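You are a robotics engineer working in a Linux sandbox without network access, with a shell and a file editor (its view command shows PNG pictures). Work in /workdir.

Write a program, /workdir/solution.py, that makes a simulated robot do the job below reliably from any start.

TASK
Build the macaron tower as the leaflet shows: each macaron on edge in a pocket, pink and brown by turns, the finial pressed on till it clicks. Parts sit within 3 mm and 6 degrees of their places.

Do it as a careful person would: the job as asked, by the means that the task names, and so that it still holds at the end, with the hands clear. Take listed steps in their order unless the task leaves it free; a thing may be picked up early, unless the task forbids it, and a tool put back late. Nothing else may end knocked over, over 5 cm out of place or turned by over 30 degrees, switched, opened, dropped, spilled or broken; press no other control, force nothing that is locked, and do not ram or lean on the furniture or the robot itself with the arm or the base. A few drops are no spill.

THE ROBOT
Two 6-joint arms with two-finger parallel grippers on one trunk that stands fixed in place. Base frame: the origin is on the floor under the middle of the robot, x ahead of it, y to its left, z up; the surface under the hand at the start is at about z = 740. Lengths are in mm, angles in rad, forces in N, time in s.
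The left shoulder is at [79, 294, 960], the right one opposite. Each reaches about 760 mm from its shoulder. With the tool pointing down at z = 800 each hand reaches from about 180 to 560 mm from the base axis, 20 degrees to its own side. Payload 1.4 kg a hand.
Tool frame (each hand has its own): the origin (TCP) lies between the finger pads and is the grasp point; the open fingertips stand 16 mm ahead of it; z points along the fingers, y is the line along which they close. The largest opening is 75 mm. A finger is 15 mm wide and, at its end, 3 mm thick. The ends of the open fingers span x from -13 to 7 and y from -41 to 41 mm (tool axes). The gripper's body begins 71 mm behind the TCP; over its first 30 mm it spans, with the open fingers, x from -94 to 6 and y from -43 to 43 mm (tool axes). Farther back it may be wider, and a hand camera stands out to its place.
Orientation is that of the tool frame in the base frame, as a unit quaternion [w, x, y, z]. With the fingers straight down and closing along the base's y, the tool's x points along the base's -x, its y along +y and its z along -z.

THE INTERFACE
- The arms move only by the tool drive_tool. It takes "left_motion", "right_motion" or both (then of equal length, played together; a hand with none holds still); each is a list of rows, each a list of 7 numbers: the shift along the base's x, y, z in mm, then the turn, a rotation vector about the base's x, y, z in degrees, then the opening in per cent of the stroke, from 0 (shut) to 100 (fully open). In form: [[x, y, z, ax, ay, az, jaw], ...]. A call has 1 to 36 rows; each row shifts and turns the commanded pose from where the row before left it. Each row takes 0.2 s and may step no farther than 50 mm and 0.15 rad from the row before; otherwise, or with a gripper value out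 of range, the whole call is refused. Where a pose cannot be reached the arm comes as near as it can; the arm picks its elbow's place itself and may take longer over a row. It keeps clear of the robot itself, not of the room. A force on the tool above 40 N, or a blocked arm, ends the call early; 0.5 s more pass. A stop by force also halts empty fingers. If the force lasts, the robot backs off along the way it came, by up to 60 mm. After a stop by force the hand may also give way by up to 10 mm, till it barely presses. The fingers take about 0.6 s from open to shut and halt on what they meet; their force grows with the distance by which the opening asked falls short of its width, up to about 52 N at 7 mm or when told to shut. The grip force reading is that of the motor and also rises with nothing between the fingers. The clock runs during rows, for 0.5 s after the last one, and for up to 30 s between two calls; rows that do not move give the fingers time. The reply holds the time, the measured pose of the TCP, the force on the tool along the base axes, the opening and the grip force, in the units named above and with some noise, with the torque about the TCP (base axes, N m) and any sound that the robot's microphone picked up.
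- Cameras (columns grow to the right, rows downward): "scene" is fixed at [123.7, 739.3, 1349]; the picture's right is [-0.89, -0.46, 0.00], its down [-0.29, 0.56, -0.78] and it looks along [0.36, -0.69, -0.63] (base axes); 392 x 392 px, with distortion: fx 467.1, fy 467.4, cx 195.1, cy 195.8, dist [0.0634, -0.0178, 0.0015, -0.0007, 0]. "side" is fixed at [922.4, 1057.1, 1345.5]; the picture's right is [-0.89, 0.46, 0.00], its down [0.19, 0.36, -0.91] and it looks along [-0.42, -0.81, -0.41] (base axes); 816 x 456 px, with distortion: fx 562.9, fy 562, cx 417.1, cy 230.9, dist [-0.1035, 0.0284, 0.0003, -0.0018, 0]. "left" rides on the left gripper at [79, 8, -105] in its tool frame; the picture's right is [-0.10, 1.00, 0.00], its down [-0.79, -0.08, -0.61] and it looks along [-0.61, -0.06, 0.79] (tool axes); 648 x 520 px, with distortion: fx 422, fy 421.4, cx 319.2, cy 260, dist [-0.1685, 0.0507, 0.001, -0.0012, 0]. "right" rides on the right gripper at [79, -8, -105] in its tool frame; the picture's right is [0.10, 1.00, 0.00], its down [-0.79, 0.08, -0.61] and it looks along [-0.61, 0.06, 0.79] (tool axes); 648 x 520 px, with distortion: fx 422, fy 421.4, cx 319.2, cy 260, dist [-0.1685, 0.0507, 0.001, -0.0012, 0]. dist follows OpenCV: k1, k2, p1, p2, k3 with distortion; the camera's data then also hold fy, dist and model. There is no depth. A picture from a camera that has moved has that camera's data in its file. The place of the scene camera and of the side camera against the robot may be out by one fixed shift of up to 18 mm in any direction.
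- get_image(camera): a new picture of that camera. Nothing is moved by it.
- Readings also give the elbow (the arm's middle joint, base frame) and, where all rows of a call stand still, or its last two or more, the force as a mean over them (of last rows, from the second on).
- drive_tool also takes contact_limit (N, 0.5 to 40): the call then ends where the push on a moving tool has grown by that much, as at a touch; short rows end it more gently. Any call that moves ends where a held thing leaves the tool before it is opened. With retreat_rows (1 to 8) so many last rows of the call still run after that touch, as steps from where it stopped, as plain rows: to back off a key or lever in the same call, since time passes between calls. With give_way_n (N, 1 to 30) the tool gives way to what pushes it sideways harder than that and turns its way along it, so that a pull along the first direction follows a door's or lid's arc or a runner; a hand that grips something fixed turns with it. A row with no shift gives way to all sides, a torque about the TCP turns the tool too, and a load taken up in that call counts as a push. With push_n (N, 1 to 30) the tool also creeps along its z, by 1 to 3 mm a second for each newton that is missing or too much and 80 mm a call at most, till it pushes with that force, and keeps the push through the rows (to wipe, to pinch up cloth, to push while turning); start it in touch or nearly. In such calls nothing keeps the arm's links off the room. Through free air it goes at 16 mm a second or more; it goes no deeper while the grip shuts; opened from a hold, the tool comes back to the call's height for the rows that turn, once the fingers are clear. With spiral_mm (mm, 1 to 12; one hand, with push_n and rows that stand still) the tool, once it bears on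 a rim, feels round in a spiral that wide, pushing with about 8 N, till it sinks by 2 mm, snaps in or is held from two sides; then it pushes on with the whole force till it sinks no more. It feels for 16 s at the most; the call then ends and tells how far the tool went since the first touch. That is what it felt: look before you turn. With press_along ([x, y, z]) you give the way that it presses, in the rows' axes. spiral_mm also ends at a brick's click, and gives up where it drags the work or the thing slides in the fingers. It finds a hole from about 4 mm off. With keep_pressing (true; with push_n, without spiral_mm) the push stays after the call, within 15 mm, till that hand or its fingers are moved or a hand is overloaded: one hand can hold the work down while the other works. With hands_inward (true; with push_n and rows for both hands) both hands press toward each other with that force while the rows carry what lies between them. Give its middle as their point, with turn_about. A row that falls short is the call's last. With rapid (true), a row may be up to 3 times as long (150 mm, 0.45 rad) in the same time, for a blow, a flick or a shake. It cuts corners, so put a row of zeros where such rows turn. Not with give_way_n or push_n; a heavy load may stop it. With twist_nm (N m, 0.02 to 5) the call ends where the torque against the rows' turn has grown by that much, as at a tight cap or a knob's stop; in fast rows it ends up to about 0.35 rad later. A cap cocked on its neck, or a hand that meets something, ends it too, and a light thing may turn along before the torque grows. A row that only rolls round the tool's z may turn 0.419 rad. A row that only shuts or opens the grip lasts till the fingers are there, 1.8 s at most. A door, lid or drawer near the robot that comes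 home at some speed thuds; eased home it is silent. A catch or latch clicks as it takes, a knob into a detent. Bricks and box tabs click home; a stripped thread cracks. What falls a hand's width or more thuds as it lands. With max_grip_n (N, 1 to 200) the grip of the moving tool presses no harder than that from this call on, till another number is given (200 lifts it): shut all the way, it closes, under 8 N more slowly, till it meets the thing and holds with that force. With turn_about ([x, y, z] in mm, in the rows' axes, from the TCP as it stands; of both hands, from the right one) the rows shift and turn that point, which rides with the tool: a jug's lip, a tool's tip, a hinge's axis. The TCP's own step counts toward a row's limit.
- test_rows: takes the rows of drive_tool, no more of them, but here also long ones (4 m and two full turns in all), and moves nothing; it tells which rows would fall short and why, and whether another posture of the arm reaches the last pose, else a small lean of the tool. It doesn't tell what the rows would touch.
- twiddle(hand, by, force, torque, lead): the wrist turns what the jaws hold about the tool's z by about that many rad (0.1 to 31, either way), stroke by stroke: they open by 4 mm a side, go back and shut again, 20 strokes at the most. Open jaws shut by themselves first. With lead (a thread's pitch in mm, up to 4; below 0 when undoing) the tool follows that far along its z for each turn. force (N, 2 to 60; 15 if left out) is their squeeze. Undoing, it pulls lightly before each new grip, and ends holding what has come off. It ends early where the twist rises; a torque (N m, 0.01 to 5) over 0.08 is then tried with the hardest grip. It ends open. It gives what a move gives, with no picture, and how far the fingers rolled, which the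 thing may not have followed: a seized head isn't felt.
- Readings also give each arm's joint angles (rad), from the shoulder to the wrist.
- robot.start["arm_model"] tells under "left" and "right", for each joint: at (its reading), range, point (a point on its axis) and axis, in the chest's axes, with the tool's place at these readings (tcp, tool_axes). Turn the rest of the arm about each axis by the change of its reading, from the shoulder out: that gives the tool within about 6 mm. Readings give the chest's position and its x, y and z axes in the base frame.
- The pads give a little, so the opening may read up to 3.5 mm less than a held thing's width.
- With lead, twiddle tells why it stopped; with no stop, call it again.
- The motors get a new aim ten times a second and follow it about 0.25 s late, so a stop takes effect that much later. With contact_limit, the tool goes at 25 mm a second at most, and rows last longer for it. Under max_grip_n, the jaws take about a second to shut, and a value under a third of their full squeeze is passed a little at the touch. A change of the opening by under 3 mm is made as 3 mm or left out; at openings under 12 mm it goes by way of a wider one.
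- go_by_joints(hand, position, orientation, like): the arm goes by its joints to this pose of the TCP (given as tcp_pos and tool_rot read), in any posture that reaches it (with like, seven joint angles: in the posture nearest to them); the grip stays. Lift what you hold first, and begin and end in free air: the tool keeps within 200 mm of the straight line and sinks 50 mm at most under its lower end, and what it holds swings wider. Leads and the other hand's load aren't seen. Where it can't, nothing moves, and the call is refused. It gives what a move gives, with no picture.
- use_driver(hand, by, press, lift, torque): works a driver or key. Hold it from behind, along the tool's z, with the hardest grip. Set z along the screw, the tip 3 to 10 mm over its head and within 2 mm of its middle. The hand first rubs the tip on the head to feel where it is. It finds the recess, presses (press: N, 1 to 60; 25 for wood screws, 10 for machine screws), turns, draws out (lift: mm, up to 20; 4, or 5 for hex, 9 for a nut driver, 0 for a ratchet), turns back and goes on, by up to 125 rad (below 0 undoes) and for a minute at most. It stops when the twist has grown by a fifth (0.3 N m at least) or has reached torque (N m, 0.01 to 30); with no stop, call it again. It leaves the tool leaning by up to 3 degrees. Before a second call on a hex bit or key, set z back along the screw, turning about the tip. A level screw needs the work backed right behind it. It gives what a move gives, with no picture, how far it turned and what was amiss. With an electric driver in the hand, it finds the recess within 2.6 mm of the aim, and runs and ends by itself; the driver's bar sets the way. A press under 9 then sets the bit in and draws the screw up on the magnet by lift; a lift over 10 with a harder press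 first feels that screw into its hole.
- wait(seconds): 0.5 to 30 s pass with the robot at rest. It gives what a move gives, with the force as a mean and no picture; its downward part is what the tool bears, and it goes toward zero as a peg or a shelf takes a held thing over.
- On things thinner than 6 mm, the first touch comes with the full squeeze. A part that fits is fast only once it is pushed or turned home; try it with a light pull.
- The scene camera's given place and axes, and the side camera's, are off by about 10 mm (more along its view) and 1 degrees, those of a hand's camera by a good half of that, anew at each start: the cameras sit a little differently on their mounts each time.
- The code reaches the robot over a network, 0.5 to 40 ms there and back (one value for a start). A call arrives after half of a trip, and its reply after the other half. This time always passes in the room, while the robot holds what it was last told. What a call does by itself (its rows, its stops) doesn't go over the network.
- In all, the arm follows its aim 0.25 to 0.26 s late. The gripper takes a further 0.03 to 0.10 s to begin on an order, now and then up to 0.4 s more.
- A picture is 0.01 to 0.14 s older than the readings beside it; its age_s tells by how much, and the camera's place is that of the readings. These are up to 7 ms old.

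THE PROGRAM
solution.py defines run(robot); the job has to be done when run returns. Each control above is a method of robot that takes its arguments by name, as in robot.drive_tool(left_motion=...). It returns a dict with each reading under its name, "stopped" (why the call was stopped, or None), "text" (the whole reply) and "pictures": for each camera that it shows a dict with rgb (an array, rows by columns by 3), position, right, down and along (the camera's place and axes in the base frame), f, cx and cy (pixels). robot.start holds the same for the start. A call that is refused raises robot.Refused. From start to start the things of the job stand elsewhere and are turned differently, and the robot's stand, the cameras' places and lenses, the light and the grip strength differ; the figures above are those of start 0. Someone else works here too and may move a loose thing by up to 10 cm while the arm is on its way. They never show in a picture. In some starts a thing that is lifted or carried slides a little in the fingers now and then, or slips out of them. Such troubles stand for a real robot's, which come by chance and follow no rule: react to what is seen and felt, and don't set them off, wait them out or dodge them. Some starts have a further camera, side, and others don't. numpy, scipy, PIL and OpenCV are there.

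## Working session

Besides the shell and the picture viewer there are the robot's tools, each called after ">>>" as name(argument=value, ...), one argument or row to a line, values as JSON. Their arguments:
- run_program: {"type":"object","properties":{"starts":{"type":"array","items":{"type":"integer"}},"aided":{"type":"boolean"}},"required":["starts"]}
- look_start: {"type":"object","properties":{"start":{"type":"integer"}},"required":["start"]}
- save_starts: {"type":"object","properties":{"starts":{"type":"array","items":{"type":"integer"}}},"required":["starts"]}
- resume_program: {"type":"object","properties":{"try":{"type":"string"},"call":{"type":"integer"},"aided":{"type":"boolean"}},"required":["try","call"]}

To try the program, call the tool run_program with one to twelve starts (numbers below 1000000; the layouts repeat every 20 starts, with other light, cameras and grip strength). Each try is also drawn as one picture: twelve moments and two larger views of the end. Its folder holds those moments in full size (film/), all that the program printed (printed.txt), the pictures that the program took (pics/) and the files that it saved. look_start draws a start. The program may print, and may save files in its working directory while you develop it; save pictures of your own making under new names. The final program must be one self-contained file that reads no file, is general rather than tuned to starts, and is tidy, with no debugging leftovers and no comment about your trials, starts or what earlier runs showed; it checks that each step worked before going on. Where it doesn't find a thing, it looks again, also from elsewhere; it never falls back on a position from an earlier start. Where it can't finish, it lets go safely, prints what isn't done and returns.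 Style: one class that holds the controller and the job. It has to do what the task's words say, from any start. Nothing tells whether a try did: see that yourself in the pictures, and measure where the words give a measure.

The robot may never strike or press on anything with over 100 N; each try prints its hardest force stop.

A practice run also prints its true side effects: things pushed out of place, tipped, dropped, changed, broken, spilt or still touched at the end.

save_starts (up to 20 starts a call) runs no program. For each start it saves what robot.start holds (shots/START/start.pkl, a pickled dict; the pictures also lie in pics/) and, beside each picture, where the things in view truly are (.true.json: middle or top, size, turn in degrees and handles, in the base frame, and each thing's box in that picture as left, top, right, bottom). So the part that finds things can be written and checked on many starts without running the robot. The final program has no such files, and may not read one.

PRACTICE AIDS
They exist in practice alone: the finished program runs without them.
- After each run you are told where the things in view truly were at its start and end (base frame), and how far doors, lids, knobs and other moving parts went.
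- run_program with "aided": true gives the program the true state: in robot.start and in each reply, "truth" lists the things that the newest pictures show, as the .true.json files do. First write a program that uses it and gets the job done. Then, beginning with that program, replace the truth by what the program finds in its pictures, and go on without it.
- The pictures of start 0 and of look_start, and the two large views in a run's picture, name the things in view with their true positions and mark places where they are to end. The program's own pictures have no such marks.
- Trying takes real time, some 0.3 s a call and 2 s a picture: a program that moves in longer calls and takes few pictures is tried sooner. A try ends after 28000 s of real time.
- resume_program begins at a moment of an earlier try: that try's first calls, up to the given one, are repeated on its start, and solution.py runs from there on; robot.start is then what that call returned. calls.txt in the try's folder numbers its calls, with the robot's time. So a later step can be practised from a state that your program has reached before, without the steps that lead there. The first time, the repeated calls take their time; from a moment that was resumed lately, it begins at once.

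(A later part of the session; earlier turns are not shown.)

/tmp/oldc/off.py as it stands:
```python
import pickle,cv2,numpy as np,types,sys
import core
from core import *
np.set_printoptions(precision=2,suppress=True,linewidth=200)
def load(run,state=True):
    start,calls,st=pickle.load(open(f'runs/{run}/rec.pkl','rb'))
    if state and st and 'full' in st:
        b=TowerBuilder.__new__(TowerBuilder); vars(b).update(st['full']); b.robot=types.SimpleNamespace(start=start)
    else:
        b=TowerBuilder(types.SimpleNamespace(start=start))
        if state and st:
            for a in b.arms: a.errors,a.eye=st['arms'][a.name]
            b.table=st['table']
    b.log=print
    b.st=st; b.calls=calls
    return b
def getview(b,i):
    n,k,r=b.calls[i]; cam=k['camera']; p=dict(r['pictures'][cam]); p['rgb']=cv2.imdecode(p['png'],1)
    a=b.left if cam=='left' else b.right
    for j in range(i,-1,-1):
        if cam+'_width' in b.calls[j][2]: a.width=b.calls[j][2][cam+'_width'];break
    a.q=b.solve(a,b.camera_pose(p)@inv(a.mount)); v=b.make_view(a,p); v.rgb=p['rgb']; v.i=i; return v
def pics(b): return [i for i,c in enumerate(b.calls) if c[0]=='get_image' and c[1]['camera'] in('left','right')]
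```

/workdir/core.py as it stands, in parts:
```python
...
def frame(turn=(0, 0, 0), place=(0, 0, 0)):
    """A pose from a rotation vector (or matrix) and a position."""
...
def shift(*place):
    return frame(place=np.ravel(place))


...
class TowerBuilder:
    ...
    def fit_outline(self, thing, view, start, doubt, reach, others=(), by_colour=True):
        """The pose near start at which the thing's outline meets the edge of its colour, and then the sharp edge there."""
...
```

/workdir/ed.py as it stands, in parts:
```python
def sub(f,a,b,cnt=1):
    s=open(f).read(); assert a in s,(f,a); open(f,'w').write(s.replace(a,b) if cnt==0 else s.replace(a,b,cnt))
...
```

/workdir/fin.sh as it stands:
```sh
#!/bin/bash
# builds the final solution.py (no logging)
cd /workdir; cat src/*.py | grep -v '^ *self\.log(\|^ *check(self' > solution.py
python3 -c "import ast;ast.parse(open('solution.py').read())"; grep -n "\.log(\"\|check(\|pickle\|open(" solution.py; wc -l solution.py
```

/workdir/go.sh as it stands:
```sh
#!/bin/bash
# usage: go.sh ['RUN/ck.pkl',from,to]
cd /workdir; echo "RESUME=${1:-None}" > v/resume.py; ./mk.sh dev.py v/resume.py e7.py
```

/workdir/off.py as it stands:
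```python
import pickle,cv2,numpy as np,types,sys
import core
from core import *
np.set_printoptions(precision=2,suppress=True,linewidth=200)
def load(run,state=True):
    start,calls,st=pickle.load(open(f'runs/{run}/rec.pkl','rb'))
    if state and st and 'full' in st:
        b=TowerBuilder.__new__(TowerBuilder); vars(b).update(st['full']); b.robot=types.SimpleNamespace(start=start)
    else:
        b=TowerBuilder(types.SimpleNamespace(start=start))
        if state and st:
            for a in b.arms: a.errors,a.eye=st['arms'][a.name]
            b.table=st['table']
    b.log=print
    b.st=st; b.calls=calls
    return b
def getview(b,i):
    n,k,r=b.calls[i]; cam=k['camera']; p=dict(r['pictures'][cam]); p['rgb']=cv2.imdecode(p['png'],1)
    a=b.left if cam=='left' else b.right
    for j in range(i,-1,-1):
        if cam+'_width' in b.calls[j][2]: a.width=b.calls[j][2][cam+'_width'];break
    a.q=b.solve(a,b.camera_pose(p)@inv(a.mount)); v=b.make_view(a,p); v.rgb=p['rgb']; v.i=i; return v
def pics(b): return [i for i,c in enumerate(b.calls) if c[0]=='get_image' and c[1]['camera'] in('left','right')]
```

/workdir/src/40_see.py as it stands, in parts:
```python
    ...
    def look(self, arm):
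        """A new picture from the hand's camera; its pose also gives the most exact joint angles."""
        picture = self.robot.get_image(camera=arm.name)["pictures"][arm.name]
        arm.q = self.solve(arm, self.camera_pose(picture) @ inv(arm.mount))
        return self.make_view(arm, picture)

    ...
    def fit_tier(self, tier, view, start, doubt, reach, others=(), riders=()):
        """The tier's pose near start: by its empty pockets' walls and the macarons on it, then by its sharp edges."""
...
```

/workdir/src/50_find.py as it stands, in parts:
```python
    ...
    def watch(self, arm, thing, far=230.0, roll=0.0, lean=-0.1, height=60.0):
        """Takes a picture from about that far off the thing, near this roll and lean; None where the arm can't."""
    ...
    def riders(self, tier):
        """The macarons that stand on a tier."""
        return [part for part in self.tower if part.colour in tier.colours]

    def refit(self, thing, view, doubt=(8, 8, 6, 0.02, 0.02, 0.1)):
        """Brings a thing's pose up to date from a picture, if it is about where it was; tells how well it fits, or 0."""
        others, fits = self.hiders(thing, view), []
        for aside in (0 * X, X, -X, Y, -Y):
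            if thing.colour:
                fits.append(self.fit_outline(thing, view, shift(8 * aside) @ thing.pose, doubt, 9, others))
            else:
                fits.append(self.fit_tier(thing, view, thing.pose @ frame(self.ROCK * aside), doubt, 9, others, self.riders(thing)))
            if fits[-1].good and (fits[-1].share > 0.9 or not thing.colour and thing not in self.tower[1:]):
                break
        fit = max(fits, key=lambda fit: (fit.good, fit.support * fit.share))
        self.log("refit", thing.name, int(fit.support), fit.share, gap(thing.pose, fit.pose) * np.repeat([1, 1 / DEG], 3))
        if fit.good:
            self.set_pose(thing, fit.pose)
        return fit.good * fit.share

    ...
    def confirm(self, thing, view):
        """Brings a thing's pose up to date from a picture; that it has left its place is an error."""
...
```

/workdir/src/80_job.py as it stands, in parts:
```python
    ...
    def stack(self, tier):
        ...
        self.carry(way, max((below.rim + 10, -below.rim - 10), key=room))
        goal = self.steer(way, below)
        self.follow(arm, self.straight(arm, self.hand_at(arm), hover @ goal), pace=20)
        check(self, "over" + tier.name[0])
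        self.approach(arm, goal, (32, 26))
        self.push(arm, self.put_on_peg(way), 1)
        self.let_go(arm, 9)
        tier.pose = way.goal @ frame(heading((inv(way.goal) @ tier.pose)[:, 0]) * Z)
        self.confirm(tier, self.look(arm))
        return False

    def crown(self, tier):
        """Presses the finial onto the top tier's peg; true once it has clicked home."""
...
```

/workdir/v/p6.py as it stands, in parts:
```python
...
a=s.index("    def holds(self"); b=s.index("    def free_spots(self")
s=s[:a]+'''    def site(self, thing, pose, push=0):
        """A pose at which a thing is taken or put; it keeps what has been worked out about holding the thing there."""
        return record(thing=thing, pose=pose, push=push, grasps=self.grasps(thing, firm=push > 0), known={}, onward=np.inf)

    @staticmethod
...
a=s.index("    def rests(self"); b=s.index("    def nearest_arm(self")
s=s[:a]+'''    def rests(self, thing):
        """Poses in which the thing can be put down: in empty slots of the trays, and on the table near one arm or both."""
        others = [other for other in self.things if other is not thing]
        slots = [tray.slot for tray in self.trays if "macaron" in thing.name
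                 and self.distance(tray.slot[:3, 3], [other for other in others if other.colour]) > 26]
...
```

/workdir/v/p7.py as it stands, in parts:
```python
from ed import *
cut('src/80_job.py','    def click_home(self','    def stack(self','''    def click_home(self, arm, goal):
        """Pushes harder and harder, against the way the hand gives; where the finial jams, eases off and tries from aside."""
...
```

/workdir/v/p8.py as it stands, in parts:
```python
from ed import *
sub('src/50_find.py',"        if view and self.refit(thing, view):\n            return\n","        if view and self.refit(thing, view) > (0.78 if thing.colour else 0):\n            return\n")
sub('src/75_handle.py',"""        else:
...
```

```bash
cd /workdir && cat src/75_handle.py dev.py e7.py replay.py sm.sh
```

```text
    # ---------------------------------------------------------------- handling

    def take(self, way):
        """Looks at the thing from just above, goes down to it and shuts the fingers."""
        arm, thing, opening = way.arm, way.thing, way.grasp.width + 2 * way.grasp.play
        self.log("WAY", arm.name, thing.name, thing.pose[:3, 3], way.cost, way.grasp.width, way.take.postures[0], way.put.postures[0], way.take.blind, way.put.blind)
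        self.way = way
        self.park(self.other(arm))
        own = inv(thing.pose) @ way.take.hand
        if way.take.blind:
            self.confirm(thing, self.watch(arm, thing, 170))
        self.travel(arm, self.raised(thing.pose @ own, self.HOVER), jaw=opening + 20)
        if not way.take.blind:
            self.confirm(thing, self.look(arm))
        self.approach(arm, thing.pose @ own, (28, 14, 5), jaw=opening + 2)
        for allowed in (2, 2.5, 3, 4):
            self.approach(arm, thing.pose @ own, (0,))
            if norm(gap(thing.pose @ own, self.hand_at(arm))[:3]) < allowed:
                break
        else:
            self.lose(thing)
            raise RuntimeError(f"the {arm.name} hand doesn't get down to the {thing.name}")
        self.drive(arm, [np.zeros(6)] * 2, jaw=0, max_grip_n=thing.grip)
        self.log("took", thing.name, gap(thing.pose @ own, self.hand_at(arm)) * np.repeat([1, 1 / DEG], 3), arm.width, self.reply[arm.name + "_grasp_force"])
        arm.held, arm.origin = thing, self.hand_at(arm)
        arm.grasp = inv(arm.origin) @ thing.pose
        arm.grasp[1, 3] = way.grasp.pose[1, 3]
        if not -5 < arm.width - way.grasp.width < 3:
            self.let_go(arm)
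            self.lose(thing)
            raise RuntimeError(f"the {arm.name} hand didn't get hold of the {thing.name}")

    def let_go(self, arm, play=EASE):
        """Opens the fingers a little and goes straight up, till they are well above the thing."""
        thing = arm.held
        self.set_pose(thing, self.hand_at(arm) @ arm.grasp)
        arm.held, top = None, self.heights(thing, thing.pose).max()
        self.drive(arm, [np.zeros(6)], jaw=arm.width + 2 * play + 2)
        self.follow(arm, self.upward(arm, top + 45 - self.hand_at(arm)[2, 3]), pace=14, rest=0)

    def aim(self, way):
        """The pose of the hand, near the planned one, at which what it holds is at the goal."""
        held = way.put.hand @ way.arm.grasp
        goal = spun_like(way.goal, held, way.thing.notch) if way.thing in self.tiers else aligned(held, way.goal)
        return goal @ inv(way.arm.grasp)

    def steer(self, way, tier=None, first=True):
        """Mends the aim by a picture of the held thing and of the tier under it; a later look may be hidden by the hand."""
        view = self.look(way.arm)
        if tier:
            before = tier.pose
            (self.confirm if first else self.refit)(tier, view)
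            way.goal, way.put.hand = (tier.pose @ inv(before) @ pose for pose in (way.goal, way.put.hand))
        if not self.refit_held(way.arm, view) and tier:
            raise RuntimeError(f"the {way.thing.name} isn't in the {way.arm.name} hand as it should be")
        return self.aim(way)

    def carry(self, way, aside=0.0):
        """Takes the thing, lifts it out from among its neighbours and brings it over its goal, or that far to the side of it."""
        self.take(way)
        self.travel(way.arm, self.raised(self.aim(way), self.HOVER) @ shift(aside * Y), rise=2 * self.RADIUS + 18, pace=24)

    def relocate(self, way):
        """Puts a thing down somewhere else on the table and looks how it has come to rest."""
        self.carry(way)
        self.approach(way.arm, self.steer(way), (20, 8, 4, 2.5))
        self.let_go(way.arm, 9)
        if self.refit(way.thing, self.look(way.arm), (6, 6, 4, 0.1, 0.1, 0.1)) < 0.85:
            self.lose(way.thing)

    def route(self, things, goal, push=0):
        """The way that takes one of these things to the goal; None after one was only put where it is easier to get."""
        starts, end = self.ends(things, goal, push)
        way = self.plan(starts, end)
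        step = None if way and way.cost < 9 else self.detour(starts, end, way.cost if way else 2 * self.HOPELESS)
        if step or way:
            return self.relocate(step) if step else way
        near = [part for part in self.parts if part not in self.tower + things and self.distance(part.pose[:3, 3], things) < 45]
        for thing in near + things:
            rests = [rest for rest in self.rests(thing) if norm(gap(rest, thing.pose)) > 40]
            step = step or min(filter(None, (self.plan(*self.ends([thing], rest)) for rest in rests)), key=lambda way: way.cost, default=None)
        if step:
            self.relocate(step)
        else:
            self.lose(things[0])
        raise RuntimeError(f"no hand can bring a {things[0].name} to its place")

    def empty_hand(self, arm):
        """Puts back what the hand holds, or notes that it has been dropped, and lifts the hand clear."""
        if arm.held:
            self.drive(arm, [np.zeros(6)] * 5)
        if arm.held and arm.width < 12:
            thing, arm.held = arm.held, None
            thing.pose = shift(*self.hand_at(arm)[:2, 3], self.table + 20)
            self.lose(thing)
        if arm.held:
            self.travel(arm, self.raised(arm.origin, self.HOVER), rise=25)
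            self.approach(arm, arm.origin, (20, 10, 5, 1))
            self.let_go(arm, 5)
        elif self.clearance(arm, [arm.q], self.hand_points(arm, arm.width), self.room + self.trunk)[0] < 8:
            self.follow(arm, self.upward(arm, self.HOVER), pace=14)

    def recover(self):
        """After a trouble: empties the hands and looks for what is missing; tells how many searches were in vain."""
        vain = 0
        for arm in self.arms:
            self.empty_hand(arm)
        near_tower = any(self.distance(thing.pose[:3, 3], self.tower) < 70 for thing in self.missing)
        while self.missing:
            vain += not self.search(self.missing.pop())
        if near_tower and self.riders(self.top):
            self.inspect(self.top)
        return vain



# ---- development only
import pickle, time, sys, traceback
np.set_printoptions(precision=2,suppress=True,linewidth=200)
class Rec:
    def __init__(s,robot):
        s.r=robot; s.Refused=robot.Refused; s.start=robot.start; s.calls=[]; s.f=open('log.txt','w'); s.pics=0; s.base=0; s.clock=0
    def log(s,*a): print('[%d p%d %.0fs]'%(len(s.calls),s.pics,s.clock),*[('%.2f'%x if isinstance(x,(float,np.floating)) else x) for x in a],file=s.f,flush=True)
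    def __getattr__(s,n):
        f=getattr(s.r,n)
        def call(**k):
            r=f(**k)
            c={a:b for a,b in r.items() if a not in('pictures',)}
            c['pictures']={cn:{a:b for a,b in p.items() if a!='rgb'} for cn,p in r.get('pictures',{}).items()}
            for cn,p in r.get('pictures',{}).items():
                s.pics+=1; c['pictures'][cn]['png']=cv2.imencode('.png',p['rgb'],[cv2.IMWRITE_PNG_COMPRESSION,1])[1]
            s.calls.append((n,k,c)); s.clock=r.get('clock',s.clock)
            odd=[l for l in r['text'].split('\n') if l and not l.startswith(('left_','right_','clock','chest','taken','left joints allow','right joints allow'))]
            odd=[l for l in odd if 'joints allow' not in l]
            if odd and n!='get_image': s.log('TEXT',odd)
            return r
        return call
    def save(s,b=None):
        st=None if b is None else dict(arms={a.name:(a.errors,a.eye) for a in b.arms},table=b.table,things=[(t.name,t.colour,t.pose) for t in b.tiers+b.parts],full={k:v for k,v in vars(b).items() if k not in('robot','log','reply') and not callable(v)})
        pickle.dump((s.start,s.calls,st),open('rec.pkl','wb'))
def check(b,tag):
    d={k:v for k,v in vars(b).items() if k not in('robot','log','reply') and not callable(v)}
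    pickle.dump(d,open('ck_%s_%d.pkl'%(tag,len(b.robot.calls)+b.robot.base),'wb'))
def restore(robot,f):
    R=Rec(robot); b=TowerBuilder.__new__(TowerBuilder); vars(b).update(pickle.load(open('/workdir/runs/'+f,'rb'))); b.robot=R; b.log=R.log; b.reply=robot.start
    R.base=int(f.split('_')[-1][:-4])
    for t in b.trays:
        if not hasattr(t,'slot'): t.slot=t.pose@lying(24.5*Z,0)
    b.clicked=False; b.home=getattr(b,'home',None)
    for k,t in enumerate(b.tiers):
        n=b.make_tier(t.name); n.pose=t.pose; n.identity=t.identity; vars(t).update(vars(n))
    for p in b.parts:
        if p.colour=='gold': n=b.make_part('gold',p.pose); n.identity=p.identity; vars(p).update(vars(n))
    if not hasattr(b,'shunned'):
        b.way=None; b.shunned=[]
        b.parts=[b.make_part('gold',p.pose+shift(0,0,b.table+11.5-p.pose[2,3])-np.eye(4)) if p.colour=='gold' else p for p in b.parts]
    return R,b
def make(robot):
    R=Rec(robot); b=TowerBuilder(R); b.log=R.log; return R,b
NAMES=['survey','centre','large','stackm','medium','stacks','small','crown','last']
def run(robot):
    spec=RESUME
    R,b=restore(robot,spec[0]) if spec else make(robot)
    try:
        for name,step in list(zip(NAMES,b.steps()))[spec[1] if spec else 0:spec[2] if spec else 9]:
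            b.insist(*step[1:])
            b.log('DONE',name,b.tiers[0].pose[:3,3])
            check(b,name)
        for a in b.arms: b.park(a)
        print('BUILT')
    except Exception: b.log(traceback.format_exc()); print('EXC')
    finally: R.save(b)
import pickle,sys,os,cv2,importlib.util
class End(BaseException): pass
class Fake:
    class Refused(Exception): pass
    def __init__(s,run):
        s.start,s.calls,_=pickle.load(open(f'/workdir/runs/{run}/rec.pkl','rb')); s.i=0
    def __getattr__(s,n):
        def call(**k):
            if s.i>=len(s.calls) or s.calls[s.i][0]!=n or (n=='get_image' and s.calls[s.i][1]!=k): print('replay ends at',s.i,'of',len(s.calls)); raise End()
            r=dict(s.calls[s.i][2]); s.i+=1
            r['pictures']={c:dict(p,rgb=cv2.imdecode(p['png'],1)) for c,p in r['pictures'].items()}
            return r
        return call
os.makedirs('/tmp/rp',exist_ok=True); os.chdir('/tmp/rp'); sys.path.insert(0,'/workdir'); import solution
try: solution.run(Fake(sys.argv[1]))
except End: pass
#!/bin/bash
# summary of runs
for r in "$@"; do echo "== $r"; python3 - "$r" <<'P'
import sys,re
L=open(f'/workdir/runs/{sys.argv[1]}/log.txt').read().split('\n')
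res=[];ways=[];last=''
for l in L:
    if 'RESULT' in l:
        v=[float(x) for x in re.findall(r'-?\d+\.\d*',l.split('RESULT')[1])]; res.append('%.0f/%.0f'%(max(abs(v[1]),abs(v[2])),max(abs(v[3]),abs(v[4]))))
    elif ' WAY ' in l:
        w=l.split(' WAY ')[1]; t=w.split(']')[1].split(); ways.append(w[0].upper()+w.split()[1][0]+('r' if t[1].startswith(('41','39')) else '')+'%.0f'%float(t[0]))
    elif 'STACKED' in l:
        v=[float(x) for x in re.findall(r'-?\d+\.\d*',l.split('STACKED')[1])]
        if abs(v[2])<30: res.append('S%.0f,%.0f,%.0f/%.0f/%.0f'%(*v[:3],max(abs(v[3]),abs(v[4])),v[5]))
    elif 'pressed' in l:
        v=[float(x) for x in re.findall(r'-?\d+\.?\d*',l.split('pressed')[1])]
        if v[0]>1: ways.append('(%.0f:%.0f,%.0f,%.0f)'%tuple(v[:4]))
    elif 'heard: snap' in l: ways.append('SNAP')
    elif re.search('TROUBLE|TEXT|Error|FOUND|DONE (centre|last)',l): print(l[:170]) if l[l.find(']'):][:60]!=last else 0; last=l[l.find(']'):][:60]
print(*ways);print(*res)
P
done
```

```bash
cd /workdir && cat t84.py ed.py mk.sh && grep -n "refit large\|overm\|STACKED\|pressed" runs/042_start100/log.txt | sed -n 1,60p | cut -c1-170
```

```text
# peg aim error of the stacking look
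import sys,re,glob,pickle
from off import *
from t72 import ck
res=[]
for run in sys.argv[1:]:
    try: r=load(run,False)
    except Exception as e: continue
    L=open(f'runs/{run}/log.txt').read().split('\n')
    for k,(pre,over) in enumerate((('large','overm'),('medium','overs'))):
        fs=sorted(glob.glob(f'runs/{run}/ck_{over}_*'),key=lambda f:int(f.split('_')[-1][:-4]))
        if not fs: continue
        n=int(fs[-1].split('_')[-1][:-4]); b=ck(fs[-1][5:]); b.log=lambda *a:0; b.calls=r.calls; b.robot=r.robot
        b0=ck(glob.glob(f'runs/{run}/ck_{pre}_*')[0][5:])
        for t in b.tiers:
            m=b.make_tier(t.name); vars(t).update({a:v for a,v in vars(m).items() if a not in('pose','identity')})
        below,tier,arm=b.tiers[k],b.tiers[k+1],b.way.arm
        tries=[(int(l[1:].split()[0]),float(re.findall(r'-?\d+\.\d*',l.split('pressed 7')[1])[2])) for l in L if 'pressed 7' in l and int(l[1:].split()[0])>n]
        m=next(i for i,t in enumerate(tries) if t[1]<7); c=tries[m][0]
        sunk=b.hand_at(arm,b.solve(arm,b.read_pose(arm,b.calls[c][2])))
        b.set_pose(below,b0.tiers[k].pose)
        v=getview(b,n-2); ok=b.refit(below,v); b.refit_held(arm,v)
        hole=apply(sunk@arm.grasp,(0,0,-4)); peg=apply(below.pose,(0,0,62))
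        az=b.azimuth(arm,peg); e=apply(frame(-az*Z),hole-peg+[0,0,10]); res.append(e)
        print(run[-8:],over,arm.name[0],'tries',m+1,'ok %.2f'%ok,e,'tilt',below.pose[:2,2]/DEG,flush=True)
res=np.array(res); print('mean',res.mean(0),'rms',np.sqrt((res**2).mean(0)), 'over 2.5:',(norm(res[:,:2],axis=1)>2.5).sum(),'of',len(res))
def sub(f,a,b,cnt=1):
    s=open(f).read(); assert a in s,(f,a); open(f,'w').write(s.replace(a,b) if cnt==0 else s.replace(a,b,cnt))
def cut(f,a,b,new):
    s=open(f).read(); i=s.index(a); j=s.index(b,i) if b else len(s); open(f,'w').write(s[:i]+new+s[j:])
#!/bin/bash
# usage: mk.sh [extra files]  -> solution.py ; core.py is the class alone (for offline work)
cd /workdir; cat src/[0-8]*.py > core.py
if [ $# -gt 0 ]; then cat core.py "$@" > solution.py; else cat src/*.py > solution.py; fi
python3 -c "import ast;ast.parse(open('solution.py').read())"
17:[51 p23 129s] refit large tier 114 1.00 [-1.32 -0.3  -1.05 -0.14  0.01  0.04]
20:[60 p24 142s] refit large tier 114 0.99 [-0.  0. -0. -0.  0. -0.]
25:[71 p26 174s] refit large tier 14 0.16 [-1.97 -0.16  1.19  0.56  2.91 -1.65]
27:[71 p26 174s] refit large tier 77 0.97 [ 0.    0.01 -0.01  0.    0.01 -0.  ]
30:[83 p27 208s] refit large tier 111 0.98 [ 3.    2.13  0.32 -0.01 -0.19  0.32]
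33:[92 p28 220s] refit large tier 111 0.99 [-0. -0. -0.  0. -0.  0.]
37:[102 p30 248s] refit large tier 71 1.00 [ 1.91  4.03 -0.85  0.2   0.06  0.07]
39:[106 p31 252s] refit large tier 42 0.95 [ 1.39  0.55  0.32 -0.14 -0.17  0.09]
41:[113 p32 259s] refit large tier 76 0.98 [-1.46 -0.65  0.46  0.23  0.11 -0.17]
47:[122 p34 279s] refit large tier 79 1.00 [-1.11 -1.61 -1.03 -0.23  0.01 -0.1 ]
49:[126 p35 283s] refit large tier 58 0.94 [ 0.4  -0.08 -0.26  0.03  0.02  0.07]
51:[133 p36 289s] refit large tier 92 1.00 [ 1.46  1.29  1.62 -0.11 -0.07  0.05]
57:[142 p38 311s] refit large tier 77 1.00 [-0.22  2.2  -1.54 -0.06  0.03  0.16]
59:[146 p39 314s] refit large tier 63 0.95 [ 0.11  0.81 -0.31  0.03 -0.12 -0.14]
61:[153 p40 321s] refit large tier 95 0.98 [ 0.02 -0.81  1.64  0.04  0.06  0.03]
67:[162 p42 338s] refit large tier 108 0.96 [-0.08 -2.37 -0.68  0.09  0.01 -0.26]
69:[166 p43 342s] refit large tier 76 0.84 [ 0.31 -0.35  0.1  -0.02 -0.06  0.05]
71:[173 p44 349s] refit large tier 128 0.98 [ 0.01  0.74  0.85 -0.04  0.04  0.02]
77:[182 p46 368s] refit large tier 97 1.00 [-0.12 -2.78 -1.64  0.17 -0.08  0.33]
79:[186 p47 372s] refit large tier 62 0.91 [ 0.09  0.48 -0.19 -0.06 -0.05  0.01]
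81:[193 p48 379s] refit large tier 113 0.97 [-0.92 -0.48  1.49 -0.14  0.26 -0.27]
87:[202 p50 399s] refit large tier 115 0.99 [-0.97  1.08 -0.4   0.16  0.2  -0.1 ]
89:[206 p51 403s] refit large tier 77 0.92 [ 0.8   0.12 -0.32  0.07 -0.14  0.14]
91:[213 p52 410s] refit large tier 119 1.00 [ 0.48  0.94  1.55 -0.02 -0.03  0.21]
97:[223 p54 432s] refit large tier 106 0.99 [-1.67 -4.36 -1.04 -0.07 -0.1  -0.45]
99:[227 p55 436s] refit large tier 75 0.91 [ 0.43  0.56 -0.36  0.05 -0.    0.04]
101:[234 p56 443s] refit large tier 137 1.00 [-0.1   0.64  0.7  -0.12  0.03  0.3 ]
107:[244 p58 468s] refit large tier 120 1.00 [ 1.51  3.64 -1.13  0.02  0.11 -0.23]
109:[248 p59 472s] refit large tier 107 0.95 [ 1.73  0.85 -0.07 -0.03 -0.04  0.22]
111:[255 p60 479s] refit large tier 164 1.00 [-1.33 -1.13  1.    0.3  -0.28 -0.19]
114:[257 p61 482s] refit large tier 241 1.00 [-0.72 -1.12 -1.01 -0.09  0.39 -0.01]
129:[259 p62 488s] refit large tier 239 1.00 [ 1.97  2.68  0.25 -0.14  0.34  0.34]
135:[259 p62 488s] STACKED [-104.25 -383.76  -73.43] [0.61 0.51] 4.65
139:[270 p64 510s] refit large tier 83 0.86 [-3.56 -7.02 -0.91 -2.19  0.36 -1.13]
142:[279 p65 521s] pressed 7 [-0.02  0.28 12.33 -0.01 -0.25  0.  ] [1.9, -2.5, 6.3] 21.10
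143:[280 p65 522s] pressed 1 [-0.12  0.27 12.83 -0.01 -0.25  0.  ] [-2.5, 1.4, -0.5] 21.10
145:[288 p66 530s] pressed 7 [ 0.86  0.07 12.43  0.07 -0.19 -0.06] [2.9, -6.5, 7.8] 21.10
146:[289 p66 531s] pressed 1 [ 0.55 -0.03 13.21 -0.05  0.01 -0.05] [-4.9, 3.8, -2.2] 21.10
148:[297 p67 538s] pressed 7 [ 0.87 -0.17 12.17 -0.14 -0.3   0.13] [-2.9, 1.4, 4.7] 21.10
149:[298 p67 540s] pressed 1 [ 0.87 -0.17 12.47 -0.14 -0.3   0.13] [-7.0, 5.1, 0.3] 21.10
151:[306 p68 547s] pressed 7 [ 1.02  0.09 12.24  0.03 -0.55 -0.27] [3.1, -5.2, 7.6] 21.10
152:[307 p68 549s] pressed 1 [ 0.92  0.18 13.04  0.03 -0.55 -0.27] [-3.2, 3.3, -0.2] 21.10
154:[315 p69 556s] pressed 7 [ 0.35  0.03 11.85  0.12 -0.09  0.29] [-5.8, 4.0, 4.6] 21.10
155:[316 p69 558s] pressed 1 [ 0.15  0.03 12.54  0.06  0.    0.3 ] [-4.6, 3.3, 0.1] 21.10
157:[324 p70 565s] pressed 7 [ 0.12 -0.51 12.34  0.03  0.27 -0.08] [2.8, -5.6, 8.5] 21.10
158:[325 p70 566s] pressed 1 [ 0.21 -0.01 13.24  0.03  0.27 -0.08] [-4.9, 4.4, -1.2] 21.10
160:[333 p71 573s] pressed 7 [ 0.67  0.32  0.66 -0.07 -0.22  0.35] [1.5, -2.3, 6.4] 21.10
161:[334 p71 574s] pressed 1 [ 0.55  0.53  1.24 -0.16 -0.27  0.25] [0.5, -1.5, 1.5] 21.10
163:[337 p72 577s] STACKED [ 1.04 -0.66  1.66] [0.12 2.34] 0.19
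239:[463 p97 796s] STACKED [-158.17 -258.83 -132.87] [0.96 0.84] -5.42
246:[481 p100 822s] pressed 7 [-0.57 -0.44 -0.73  0.07 -0.28 -0.24] [6.6, 5.8, 2.3] 21.00
247:[482 p100 823s] pressed 1 [-0.57 -0.44 -0.83  0.07 -0.28 -0.24] [5.3, 5.0, 2.8] 21.00
249:[485 p101 827s] STACKED [ 0.85 -1.15 -0.31] [ 0.08 -0.27] -0.13
303:[585 p121 1027s] pressed 7 [-0.31 -0.26  2.19  0.53 -0.36  0.13] [2.9, 5.2, 7.8] 22.60
305:[586 p121 1029s] pressed 15.00 [-1.22 -2.08 -0.68  0.77 -0.66  0.17] [0.2, 1.1, 16.7] 22.60
306:[587 p121 1030s] pressed 1 [ 0.08 -0.07  1.03 -0.02  0.05  0.18] [-6.8, -6.5, -1.0] 22.60
```

```bash
cd /workdir && export OMP_NUM_THREADS=1 && cp -r src old/src_ctx12 && python3 - <<'P'
from ed import *
sub('src/50_find.py','''        for aside in (0 * X, X, -X, Y, -Y):
            if thing.colour:
                fits.append(self.fit_outline(thing, view, shift(8 * aside) @ thing.pose, doubt, 9, others))
            else:
                fits.append(self.fit_tier(thing, view, thing.pose @ frame(self.ROCK * aside), doubt, 9, others, self.riders(thing)))
''','''        for aside in (0 * X, X, -X, Y, -Y):
            start = thing.pose @ frame(self.ROCK * aside) if thing in self.tiers[1:] else shift(8 * aside) @ thing.pose
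            fits.append(self.fit_outline(thing, view, start, doubt, 9, others) if thing.colour
                        else self.fit_tier(thing, view, start, doubt, 9, others, self.riders(thing)))
''')
sub('src/80_job.py','''        self.confirm(tier, self.look(arm))
        return False

    def crown''','''        if not self.refit(tier, self.look(arm)):
            self.confirm(tier, self.watch(arm, tier, 250, 0, -0.3))
        return False

    def crown''')
P
./go.sh && time python3 t84.py $(cd runs; ls -d 042_* 039_*) 2>&1 | grep -v overs | cut -c1-150
```

```text
_start72 overm l tries 1 ok 0.98 [1.25 2.17 0.02] tilt [0.45 0.14]
_start73 overm l tries 1 ok 1.00 [1.02 0.18 3.58] tilt [0.1  0.69]
_start74 overm l tries 2 ok 1.00 [-1.92  0.58  1.63] tilt [-0.16  0.39]
_start75 overm l tries 5 ok 1.00 [-0.48  2.08  2.32] tilt [0.16 0.11]
_start76 overm l tries 1 ok 0.97 [1.05 1.43 1.97] tilt [0.44 0.07]
_start77 overm l tries 3 ok 0.99 [0.12 2.57 0.88] tilt [-0.1  0.6]
_start78 overm l tries 3 ok 0.96 [1.66 2.84 1.05] tilt [0.17 0.52]
_start79 overm l tries 1 ok 1.00 [-0.57  1.98  0.08] tilt [0.48 0.45]
_start82 overm l tries 2 ok 0.99 [-3.94 -0.89  0.98] tilt [0.18 0.62]
_start83 overm l tries 1 ok 0.98 [0.14 0.25 0.85] tilt [-0.01  0.35]
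_start86 overm l tries 1 ok 0.97 [-0.94  1.74 -1.14] tilt [-0.34  0.81]
_start88 overm l tries 1 ok 0.97 [-2.09 -1.03  4.06] tilt [ 0.09 -0.41]
start100 overm l tries 7 ok 0.94 [-1.79  4.37  0.14] tilt [-0.08  0.41]
start101 overm l tries 1 ok 0.99 [1.28 0.56 0.31] tilt [0.02 0.46]
start102 overm l tries 5 ok 0.99 [-1.28  2.39 -2.22] tilt [-0.06  0.68]
start103 overm l tries 1 ok 0.98 [ 0.74  1.31 -0.65] tilt [0.27 0.1 ]
start104 overm l tries 1 ok 0.91 [ 0.92  0.9  -1.29] tilt [0.35 0.14]
start105 overm l tries 2 ok 0.85 [ 0.25  0.95 -0.3 ] tilt [-0.04  0.66]
start106 overm l tries 1 ok 0.99 [ 0.56  1.07 -2.23] tilt [-0.31  0.61]
start107 overm l tries 5 ok 0.99 [-0.81  2.91  1.  ] tilt [-0.03  0.53]
start108 overm l tries 4 ok 1.00 [-2.27 -1.04  0.69] tilt [ 0.15 -0.03]
start109 overm l tries 1 ok 1.00 [ 0.88  0.21 -0.62] tilt [-0.    0.62]
start110 overm l tries 1 ok 0.99 [-0.98  4.04  3.03] tilt [-0.7   0.49]
start111 overm l tries 5 ok 0.99 [-2.04  1.27  0.72] tilt [0.33 0.69]
mean [-0.19  0.64  0.37] rms [1.25 1.56 1.47] over 2.5: 9 of 47
real	0m10.892s
user	0m10.192s
sys	0m0.517s
```

```bash
cd /workdir && cat > lint.py <<'P'
import ast,re,sys
src=open('solution.py').read(); t=ast.parse(src)
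for f in ast.walk(t):
    if isinstance(f,ast.FunctionDef):
        st={n.id for n in ast.walk(f) if isinstance(n,ast.Name) and isinstance(n.ctx,ast.Store)}|{a.arg for a in f.args.args}
        ld={n.id for n in ast.walk(f) if isinstance(n,ast.Name) and isinstance(n.ctx,ast.Load)}
        u=st-ld-{'_'}
        if u: print('unused',f.name,u)
        if len(re.findall(r'\b'+f.name+r'\b',src))<2: print('never called',f.name)
        if not ast.get_docstring(f): print('nodoc',f.name)
for n in set(re.findall(r'\b[A-Z][A-Z_]+\b',src)):
    if len(re.findall(r'\b'+n+r'\b',src))<2: print('const once',n)
st={n.attr for n in ast.walk(t) if isinstance(n,ast.Attribute) and isinstance(n.ctx,ast.Store)}
for c in ast.walk(t):
    if isinstance(c,ast.Call) and getattr(c.func,'id','') in('record','SimpleNamespace'): st|={k.arg for k in c.keywords if k.arg}
ld={n.attr for n in ast.walk(t) if isinstance(n,ast.Attribute) and isinstance(n.ctx,ast.Load)}
print('attrs never read',st-ld)
import collections
print(collections.Counter(min(len(l)//10*10,150) for l in src.split('\n') if len(l)>=110))
for i,l in enumerate(src.split('\n')):
    if len(l)>int(sys.argv[1]): print(i+1,len(l),l.strip()[:200])
P
./fin.sh && python3 lint.py 132
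```

```text
1635 solution.py
nodoc shift
nodoc apply
nodoc unit
nodoc heading
nodoc wrap
nodoc blur
nodoc post
nodoc ball
never called run
nodoc run
never called __init__
nodoc __init__
nodoc read_pose
nodoc camera_pose
unused azimuth {'self'}
nodoc azimuth
nodoc park
nodoc other
nodoc optics
nodoc make_view
nodoc project
nodoc make_tier
nodoc heights
nodoc of_colour
nodoc nearest_arm
nodoc pocket_of
nodoc misses
nodoc visible
nodoc likeness
nodoc apart
nodoc unpack
nodoc misses
nodoc cost
nodoc room
const once BORDER_REPLICATE
const once MORPH_CLOSE
const once INTER_LINEAR
const once BORDER_CONSTANT
const once CC_STAT_AREA
const once KMEANS_PP_CENTERS
const once TERM_CRITERIA_MAX_ITER
const once MORPH_ELLIPSE
attrs never read {'identity'}
Counter({110: 101, 120: 63, 130: 14, 140: 4})
389 133 path = begin + (end - begin) * (across if lift else at) + arch * [arm.side * swing, -lift - draw, draw, 0.6 * lift, 0, 0]
513 139 middles = cv2.kmeans(points, int(area / piece) + 1, None, (cv2.TERM_CRITERIA_MAX_ITER, 20, 0), 3, cv2.KMEANS_PP_CENTERS)[2]
577 141 return record(name="finial", colour=colour, pose=pose, grip=15, twins=spins(2 * self.NOTCH), solids=[post(self.KNOB, -end, end)],
629 133 peg = (self.shade(view, "gold"), visible(self.carried(inv(start), self.outline(view, self.PEG, start)), others[:-1]), 0.1, 0)
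702 137 edges[k] = edge[:, [all(cv2.pointPolygonTest(hull, at, True) < -1.5 for hull in hulls[:k] + hulls[k + 1:]) for at in pixels]]
719 143 return record(pose=pose, support=support, count=count, share=share, inside=inside, good=share > 0.65 and support > 22 and inside > 0.5)
916 136 rivals = [self.weigh(part.colour, part.pose, views, (0.05, 0.02)) for part in filter(apart, rivals) if part.merit > 0.3]
1139 133 ball_at, skew, span = shift(0, 0, self.FINIAL / 2 - stem), np.arctan2(stem, self.KNOB), np.hypot(stem, self.KNOB) + self.KNOB
1356 142 step = step or min(filter(None, (self.plan(*self.ends([thing], rest)) for rest in rests)), key=lambda way: way.cost, default=None)
1426 143 way = room.min() > min(tier.rim + 4, room[0] - 1) and self.plan(*self.ends([tier], frame(tier.pose[:3, :3], spot + tier.base * Z)))
1581 136 way = self.full(tier) and self.route(self.loose("gold"), tier.pose @ shift(0, 0, self.COLUMN_TOP + self.FINIAL / 2), self.PRESS)
```

```bash
cd /workdir && for f in src/*.py; do awk -v f=$f 'length($0)>120 && $0 !~ /^ *self\.log\(/ {print f":"NR":"$0}' $f; done | cut -c5-
```

```text
00_head.py:135:    return fixture(name, edge - huge * toward, *[solid(*[(huge + out, z) for out, z in corners]) for corners in profiles])
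20_arm.py:20:                              limits=np.array(model["range"])[used], errors=np.zeros(16), held=None, grasp=None, origin=None,
20_arm.py:76:        levers = [masses[first:] @ (middles[first:] - places[joint]) for first, joint in ((0, 1), (1, 2), (2, 3), (3, 4))]
20_arm.py:77:        return np.array([axis[1] * lever[0] - axis[0] * lever[1] for axis, lever in zip(axes[1:], levers)]) / 102 - [8.5, 4.5, 0, 0]
30_move.py:9:            rows += [[*(step[:3] / parts).tolist(), *(step[3:] / parts / DEG).tolist(), arm.jaw / self.STROKE * 100]] * parts
30_move.py:40:        return list(itertools.takewhile(lambda q: self.slack(arm, q) > 0, self.straight(arm, hand, self.raised(hand, height))))
30_move.py:50:            gains = np.interp(norm(error[:3]), (1, 3), (0.6, 0.95)), np.interp(norm(error[3:]), (0.01, 0.03), (0.3, 0.9))
30_move.py:69:            clouds.append(np.vstack([apply(self.hand_at(arm, q), points), places[4] - 70 * axes[4] + around, places[3] + around]))
30_move.py:88:        """Readings from one posture to another, with the arm lifted and swung at its shoulder to clear all things; or None."""
30_move.py:102:        detours, best = itertools.product(np.arange(0, 0.75, 0.07), (0, 0.2, 0.4, -0.3), (0, 0.25, -0.2, -0.4)), (-22, None)
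30_move.py:104:            path = begin + (end - begin) * (across if lift else at) + arch * [arm.side * swing, -lift - draw, draw, 0.6 * lift, 0, 0]
40_see.py:12:                    centre=np.array([picture["cx"], picture["cy"]]), lens=np.array(picture.get("dist", np.zeros(5)), float))
40_see.py:18:        plain = (np.abs(cast).max(1) < 0.16) & (coarse.mean(1) > np.percentile(coarse.mean(1), 40)) & (coarse.max(1) < 5.5)
40_see.py:21:        return SimpleNamespace(**vars(self.foresee(arm, self.hand_at(arm), arm.width)), q=arm.q.copy(), masks={}, shades={},
40_see.py:73:            view.shades[colour] = strength / (np.maximum(cv2.dilate(strength, np.ones((7, 7))), 0.25 * blur(view.grey, 3)) + 1)
40_see.py:81:            view.masks[colour] = strong & (np.abs(wrap(np.arctan2(b, a) - self.HUES[colour])) < 14 * DEG) & (view.free > 0)
40_see.py:101:                middles = cv2.kmeans(points, int(area / piece) + 1, None, (cv2.TERM_CRITERIA_MAX_ITER, 20, 0), 3, cv2.KMEANS_PP_CENTERS)[2]
40_see.py:165:            return record(name="finial", colour=colour, pose=pose, grip=15, twins=spins(2 * self.NOTCH), solids=[post(self.KNOB, -end, end)],
40_see.py:181:        tier.edges = np.hstack([self.pocket_edges(tier, [(0, 1), (self.WALL, -1)]), [out * tier.rim, np.cross(Z, out), -out]])
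40_see.py:216:            walls.append((self.shade(view, rider.colour), visible(edges[:, ::3], [o for o in others if o is not rider]), 0.1, 0))
40_see.py:217:        peg = (self.shade(view, "gold"), visible(self.carried(inv(start), self.outline(view, self.PEG, start)), others[:-1]), 0.1, 0)
40_see.py:250:                                (near, inner + side * thin, tip), (near, inner, tip), (far, inner, tip), (back, inner, knee)])
45_outline.py:12:            before, points, after = (np.array([np.interp((marks + step) % lengths[-1], lengths, axis) for axis in skin[ring].T]).T
45_outline.py:18:            edges[k] = edge[:, [all(cv2.pointPolygonTest(hull, at, True) < -1.5 for hull in hulls[:k] + hulls[k + 1:]) for at in pixels]]
45_outline.py:22:        """The pose near start at which the thing's outline meets the edge of its colour, and then the sharp edge there."""
45_outline.py:24:        scale, sharp = view.focal[0] / norm(start[:3, 3] - view.pose[:3, 3]), np.dstack([view.tint, 0.6 * view.grey]) / 35
45_outline.py:35:        return record(pose=pose, support=support, count=count, share=share, inside=inside, good=share > 0.65 and support > 22 and inside > 0.5)
50_find.py:9:        for tip, more, turn in sorted(options, key=lambda o: (o[0] / 0.2) ** 2 + (o[1] / 70) ** 2 + 4 * abs(o[2] - roll)):
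50_find.py:10:            hand = pointing(point, self.azimuth(arm, point) + turn, lean + tip) @ shift(-arm.eye[:3, 3] - (far + more) * sight)
50_find.py:13:            if (self.slack(arm, q) > 0.08 and hand[2, 3] > self.table + height and self.clearance(arm, [q], points)[0] > 25
50_find.py:31:        """Brings a thing's pose up to date from a picture, if it is about where it was; tells how well it fits, or 0."""
50_find.py:95:                tries = self.random.normal(size=(1500 if rough else 500, 4)) * [0.4 * doubt[2], *[0.6 * doubt[3]] * 2, 9]
50_find.py:98:                poses = np.array([frame((a, b, 0), peg + ray * far) @ frame(yaw * Z, -middle * Z) for far, a, b, yaw in tries])
50_find.py:126:                                     if norm((self.point_at(view, pixel, tier.pose[2, 3] + 20) - tier.pose[:3, 3])[:2]) < tier.rim]
50_find.py:132:                start = shift(self.point_at(view, pixel, level + 4 * (0 < tilt < 90) - self.heights(part, turn).min())) @ turn
50_find.py:147:        seen = self.in_sight(view, points, [o for o in self.hiders(part, view) if o not in self.parts or o in self.tower], 3)
50_find.py:154:        patches = [(norm(place - view.pose[:3, 3]), view, pixel, place, colour) for view in views for colour in self.COUNTS
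50_find.py:158:            merits = [part.merit for part in tried if part.colour == colour and norm((part.pose[:3, 3] - place)[:2]) < 25]
50_find.py:162:                real = fit.good and not self.printed(fit.pose[:3, 3], view) and (self.filled(tried[-1], view) or 0) > 0.45
50_find.py:166:            if part.merit > 50 and all(norm(gap(other.pose, part.pose)[:3]) > 28 for other in found) and np.median(shares) > 0.35:
50_find.py:180:                fits.append(self.fit_outline(part, view, part.pose, np.repeat([3, doubt], 3), 6, self.hiders(part, view)))
50_find.py:200:                rivals = [self.weigh(part.colour, part.pose, views, (0.05, 0.02)) for part in filter(apart, rivals) if part.merit > 0.3]
50_find.py:204:                        rivals += [self.weigh(colour, fit.pose, views, (0.2, 0.1, 0.01)) for fit in fits if fit.share > 0.4]
50_find.py:210:                if 300 < area < 2500 and cv2.pointPolygonTest(self.area, place[:2], True) > -150 and not self.printed(place, view):
60_calib.py:85:            for tier, roll, lean in ((own, 0, -0.3), (own, 1.2, 0.2), (large, 1.2, 0), (large, -1.2, 0.2), (own, -1.2, 0)):
60_calib.py:112:                self.trays[-1].slot = self.trays[-1].pose @ lying((self.TRAY_FLOOR + self.RADIUS) * Z, heading(part.pose[:, 2]))
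60_calib.py:148:        """Finds the wall on the right, which may have a sill, and the leaflet behind the large tier; gives their feet."""
70_plan.py:4:        """The ways to hold a thing: how much each is disliked, its pose in the hand, its width and the room around it."""
70_plan.py:7:            return [record(dislike=0, pose=frame(a * Y, (-3, 0, 2)) @ frame(spin * Z, -38 * Z), width=2 * self.COLUMN, play=9)
70_plan.py:18:        ball_at, skew, span = shift(0, 0, self.FINIAL / 2 - stem), np.arctan2(stem, self.KNOB), np.hypot(stem, self.KNOB) + self.KNOB
70_plan.py:24:                for a in leans for shallow, place in ((0, (-2, 0, 7)), (0.7, (0.5, 0, 9))) for dislike, pose, width in kinds]
70_plan.py:28:        return record(thing=thing, pose=pose, push=push, grasps=self.grasps(thing, firm=push > 0), known={}, onward=np.inf)
70_plan.py:56:                cost += (np.maximum(strain, 0) ** 2).sum() + sum(a is arm and norm(q - bad) < 0.25 for a, bad in self.shunned)
70_plan.py:84:        """The best way to take a thing from one of these sites to another in one grasp; None if none is under the limit."""
70_plan.py:108:        """The first way of the chain, by one rest or more, that costs least to the goal; None if none is under the limit."""
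70_plan.py:128:        others = [other for other in self.things if other is not thing and not (thing in self.tower and other in self.tower)]
70_plan.py:132:        """Poses in which the thing can be put down: in empty slots of the trays, and on the table near one arm or both."""
70_plan.py:152:                yield from (shift(spot + self.THICK / 2 * Z), *(lying(spot + self.RADIUS * Z, yaws[0] + a) for a in (0, np.pi / 2)))
75_handle.py:48:        """Mends the aim by a picture of the held thing and of the tier under it; a later look may be hidden by the hand."""
75_handle.py:59:        """Takes the thing, lifts it out from among its neighbours and brings it over its goal, or that far to the side of it."""
75_handle.py:61:        self.travel(way.arm, self.raised(self.aim(way), self.HOVER) @ shift(aside * Y), rise=2 * self.RADIUS + 18, pace=24)
75_handle.py:78:        near = [part for part in self.parts if part not in self.tower + things and self.distance(part.pose[:3, 3], things) < 45]
75_handle.py:81:            step = step or min(filter(None, (self.plan(*self.ends([thing], rest)) for rest in rests)), key=lambda way: way.cost, default=None)
80_job.py:38:            way = room.min() > min(tier.rim + 4, room[0] - 1) and self.plan(*self.ends([tier], frame(tier.pose[:3, :3], spot + tier.base * Z)))
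80_job.py:67:        """The next pocket, and the macarons that may go there: the easiest for one that has fallen, else the hardest."""
80_job.py:75:        easiest = min(strays or [(k, [part]) for k, (part,) in singles if abs(part.pose[2, 2]) > 0.2], key=cost, default=None)
80_job.py:76:        return easiest if strays or easiest and cost(easiest) < 16 else max(choices, key=lambda choice: cost(choice, -1))
80_job.py:105:        """Finds whether a macaron stands in its pocket or has tipped to either side; false if the picture doesn't tell."""
80_job.py:151:        """Pushes harder and harder, against the way the hand gives; where the finial jams, eases off and tries from aside."""
80_job.py:168:        turn = min((heading(pose[:, 0]) for pose in offset @ spins(tier.pitch)), key=lambda yaw: abs(wrap(yaw, np.pi / 2)))
80_job.py:170:        if norm(offset[:3, 3] * [1, 1, 1.5]) < 10 and norm(offset[:2, 2]) < 4 * DEG and abs(wrap(turn, tier.notch)) < 5 * DEG:
80_job.py:181:            return min(self.slack(arm, q) * 200, self.clearance(arm, [q], self.hand_points(arm, way.grasp.width), [tier])[0])
80_job.py:197:        way = self.full(tier) and self.route(self.loose("gold"), tier.pose @ shift(0, 0, self.COLUMN_TOP + self.FINIAL / 2), self.PRESS)
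80_job.py:210:        """Repeats a step till it is done, recovering from what goes wrong on the way and shunning the postures of it."""
```

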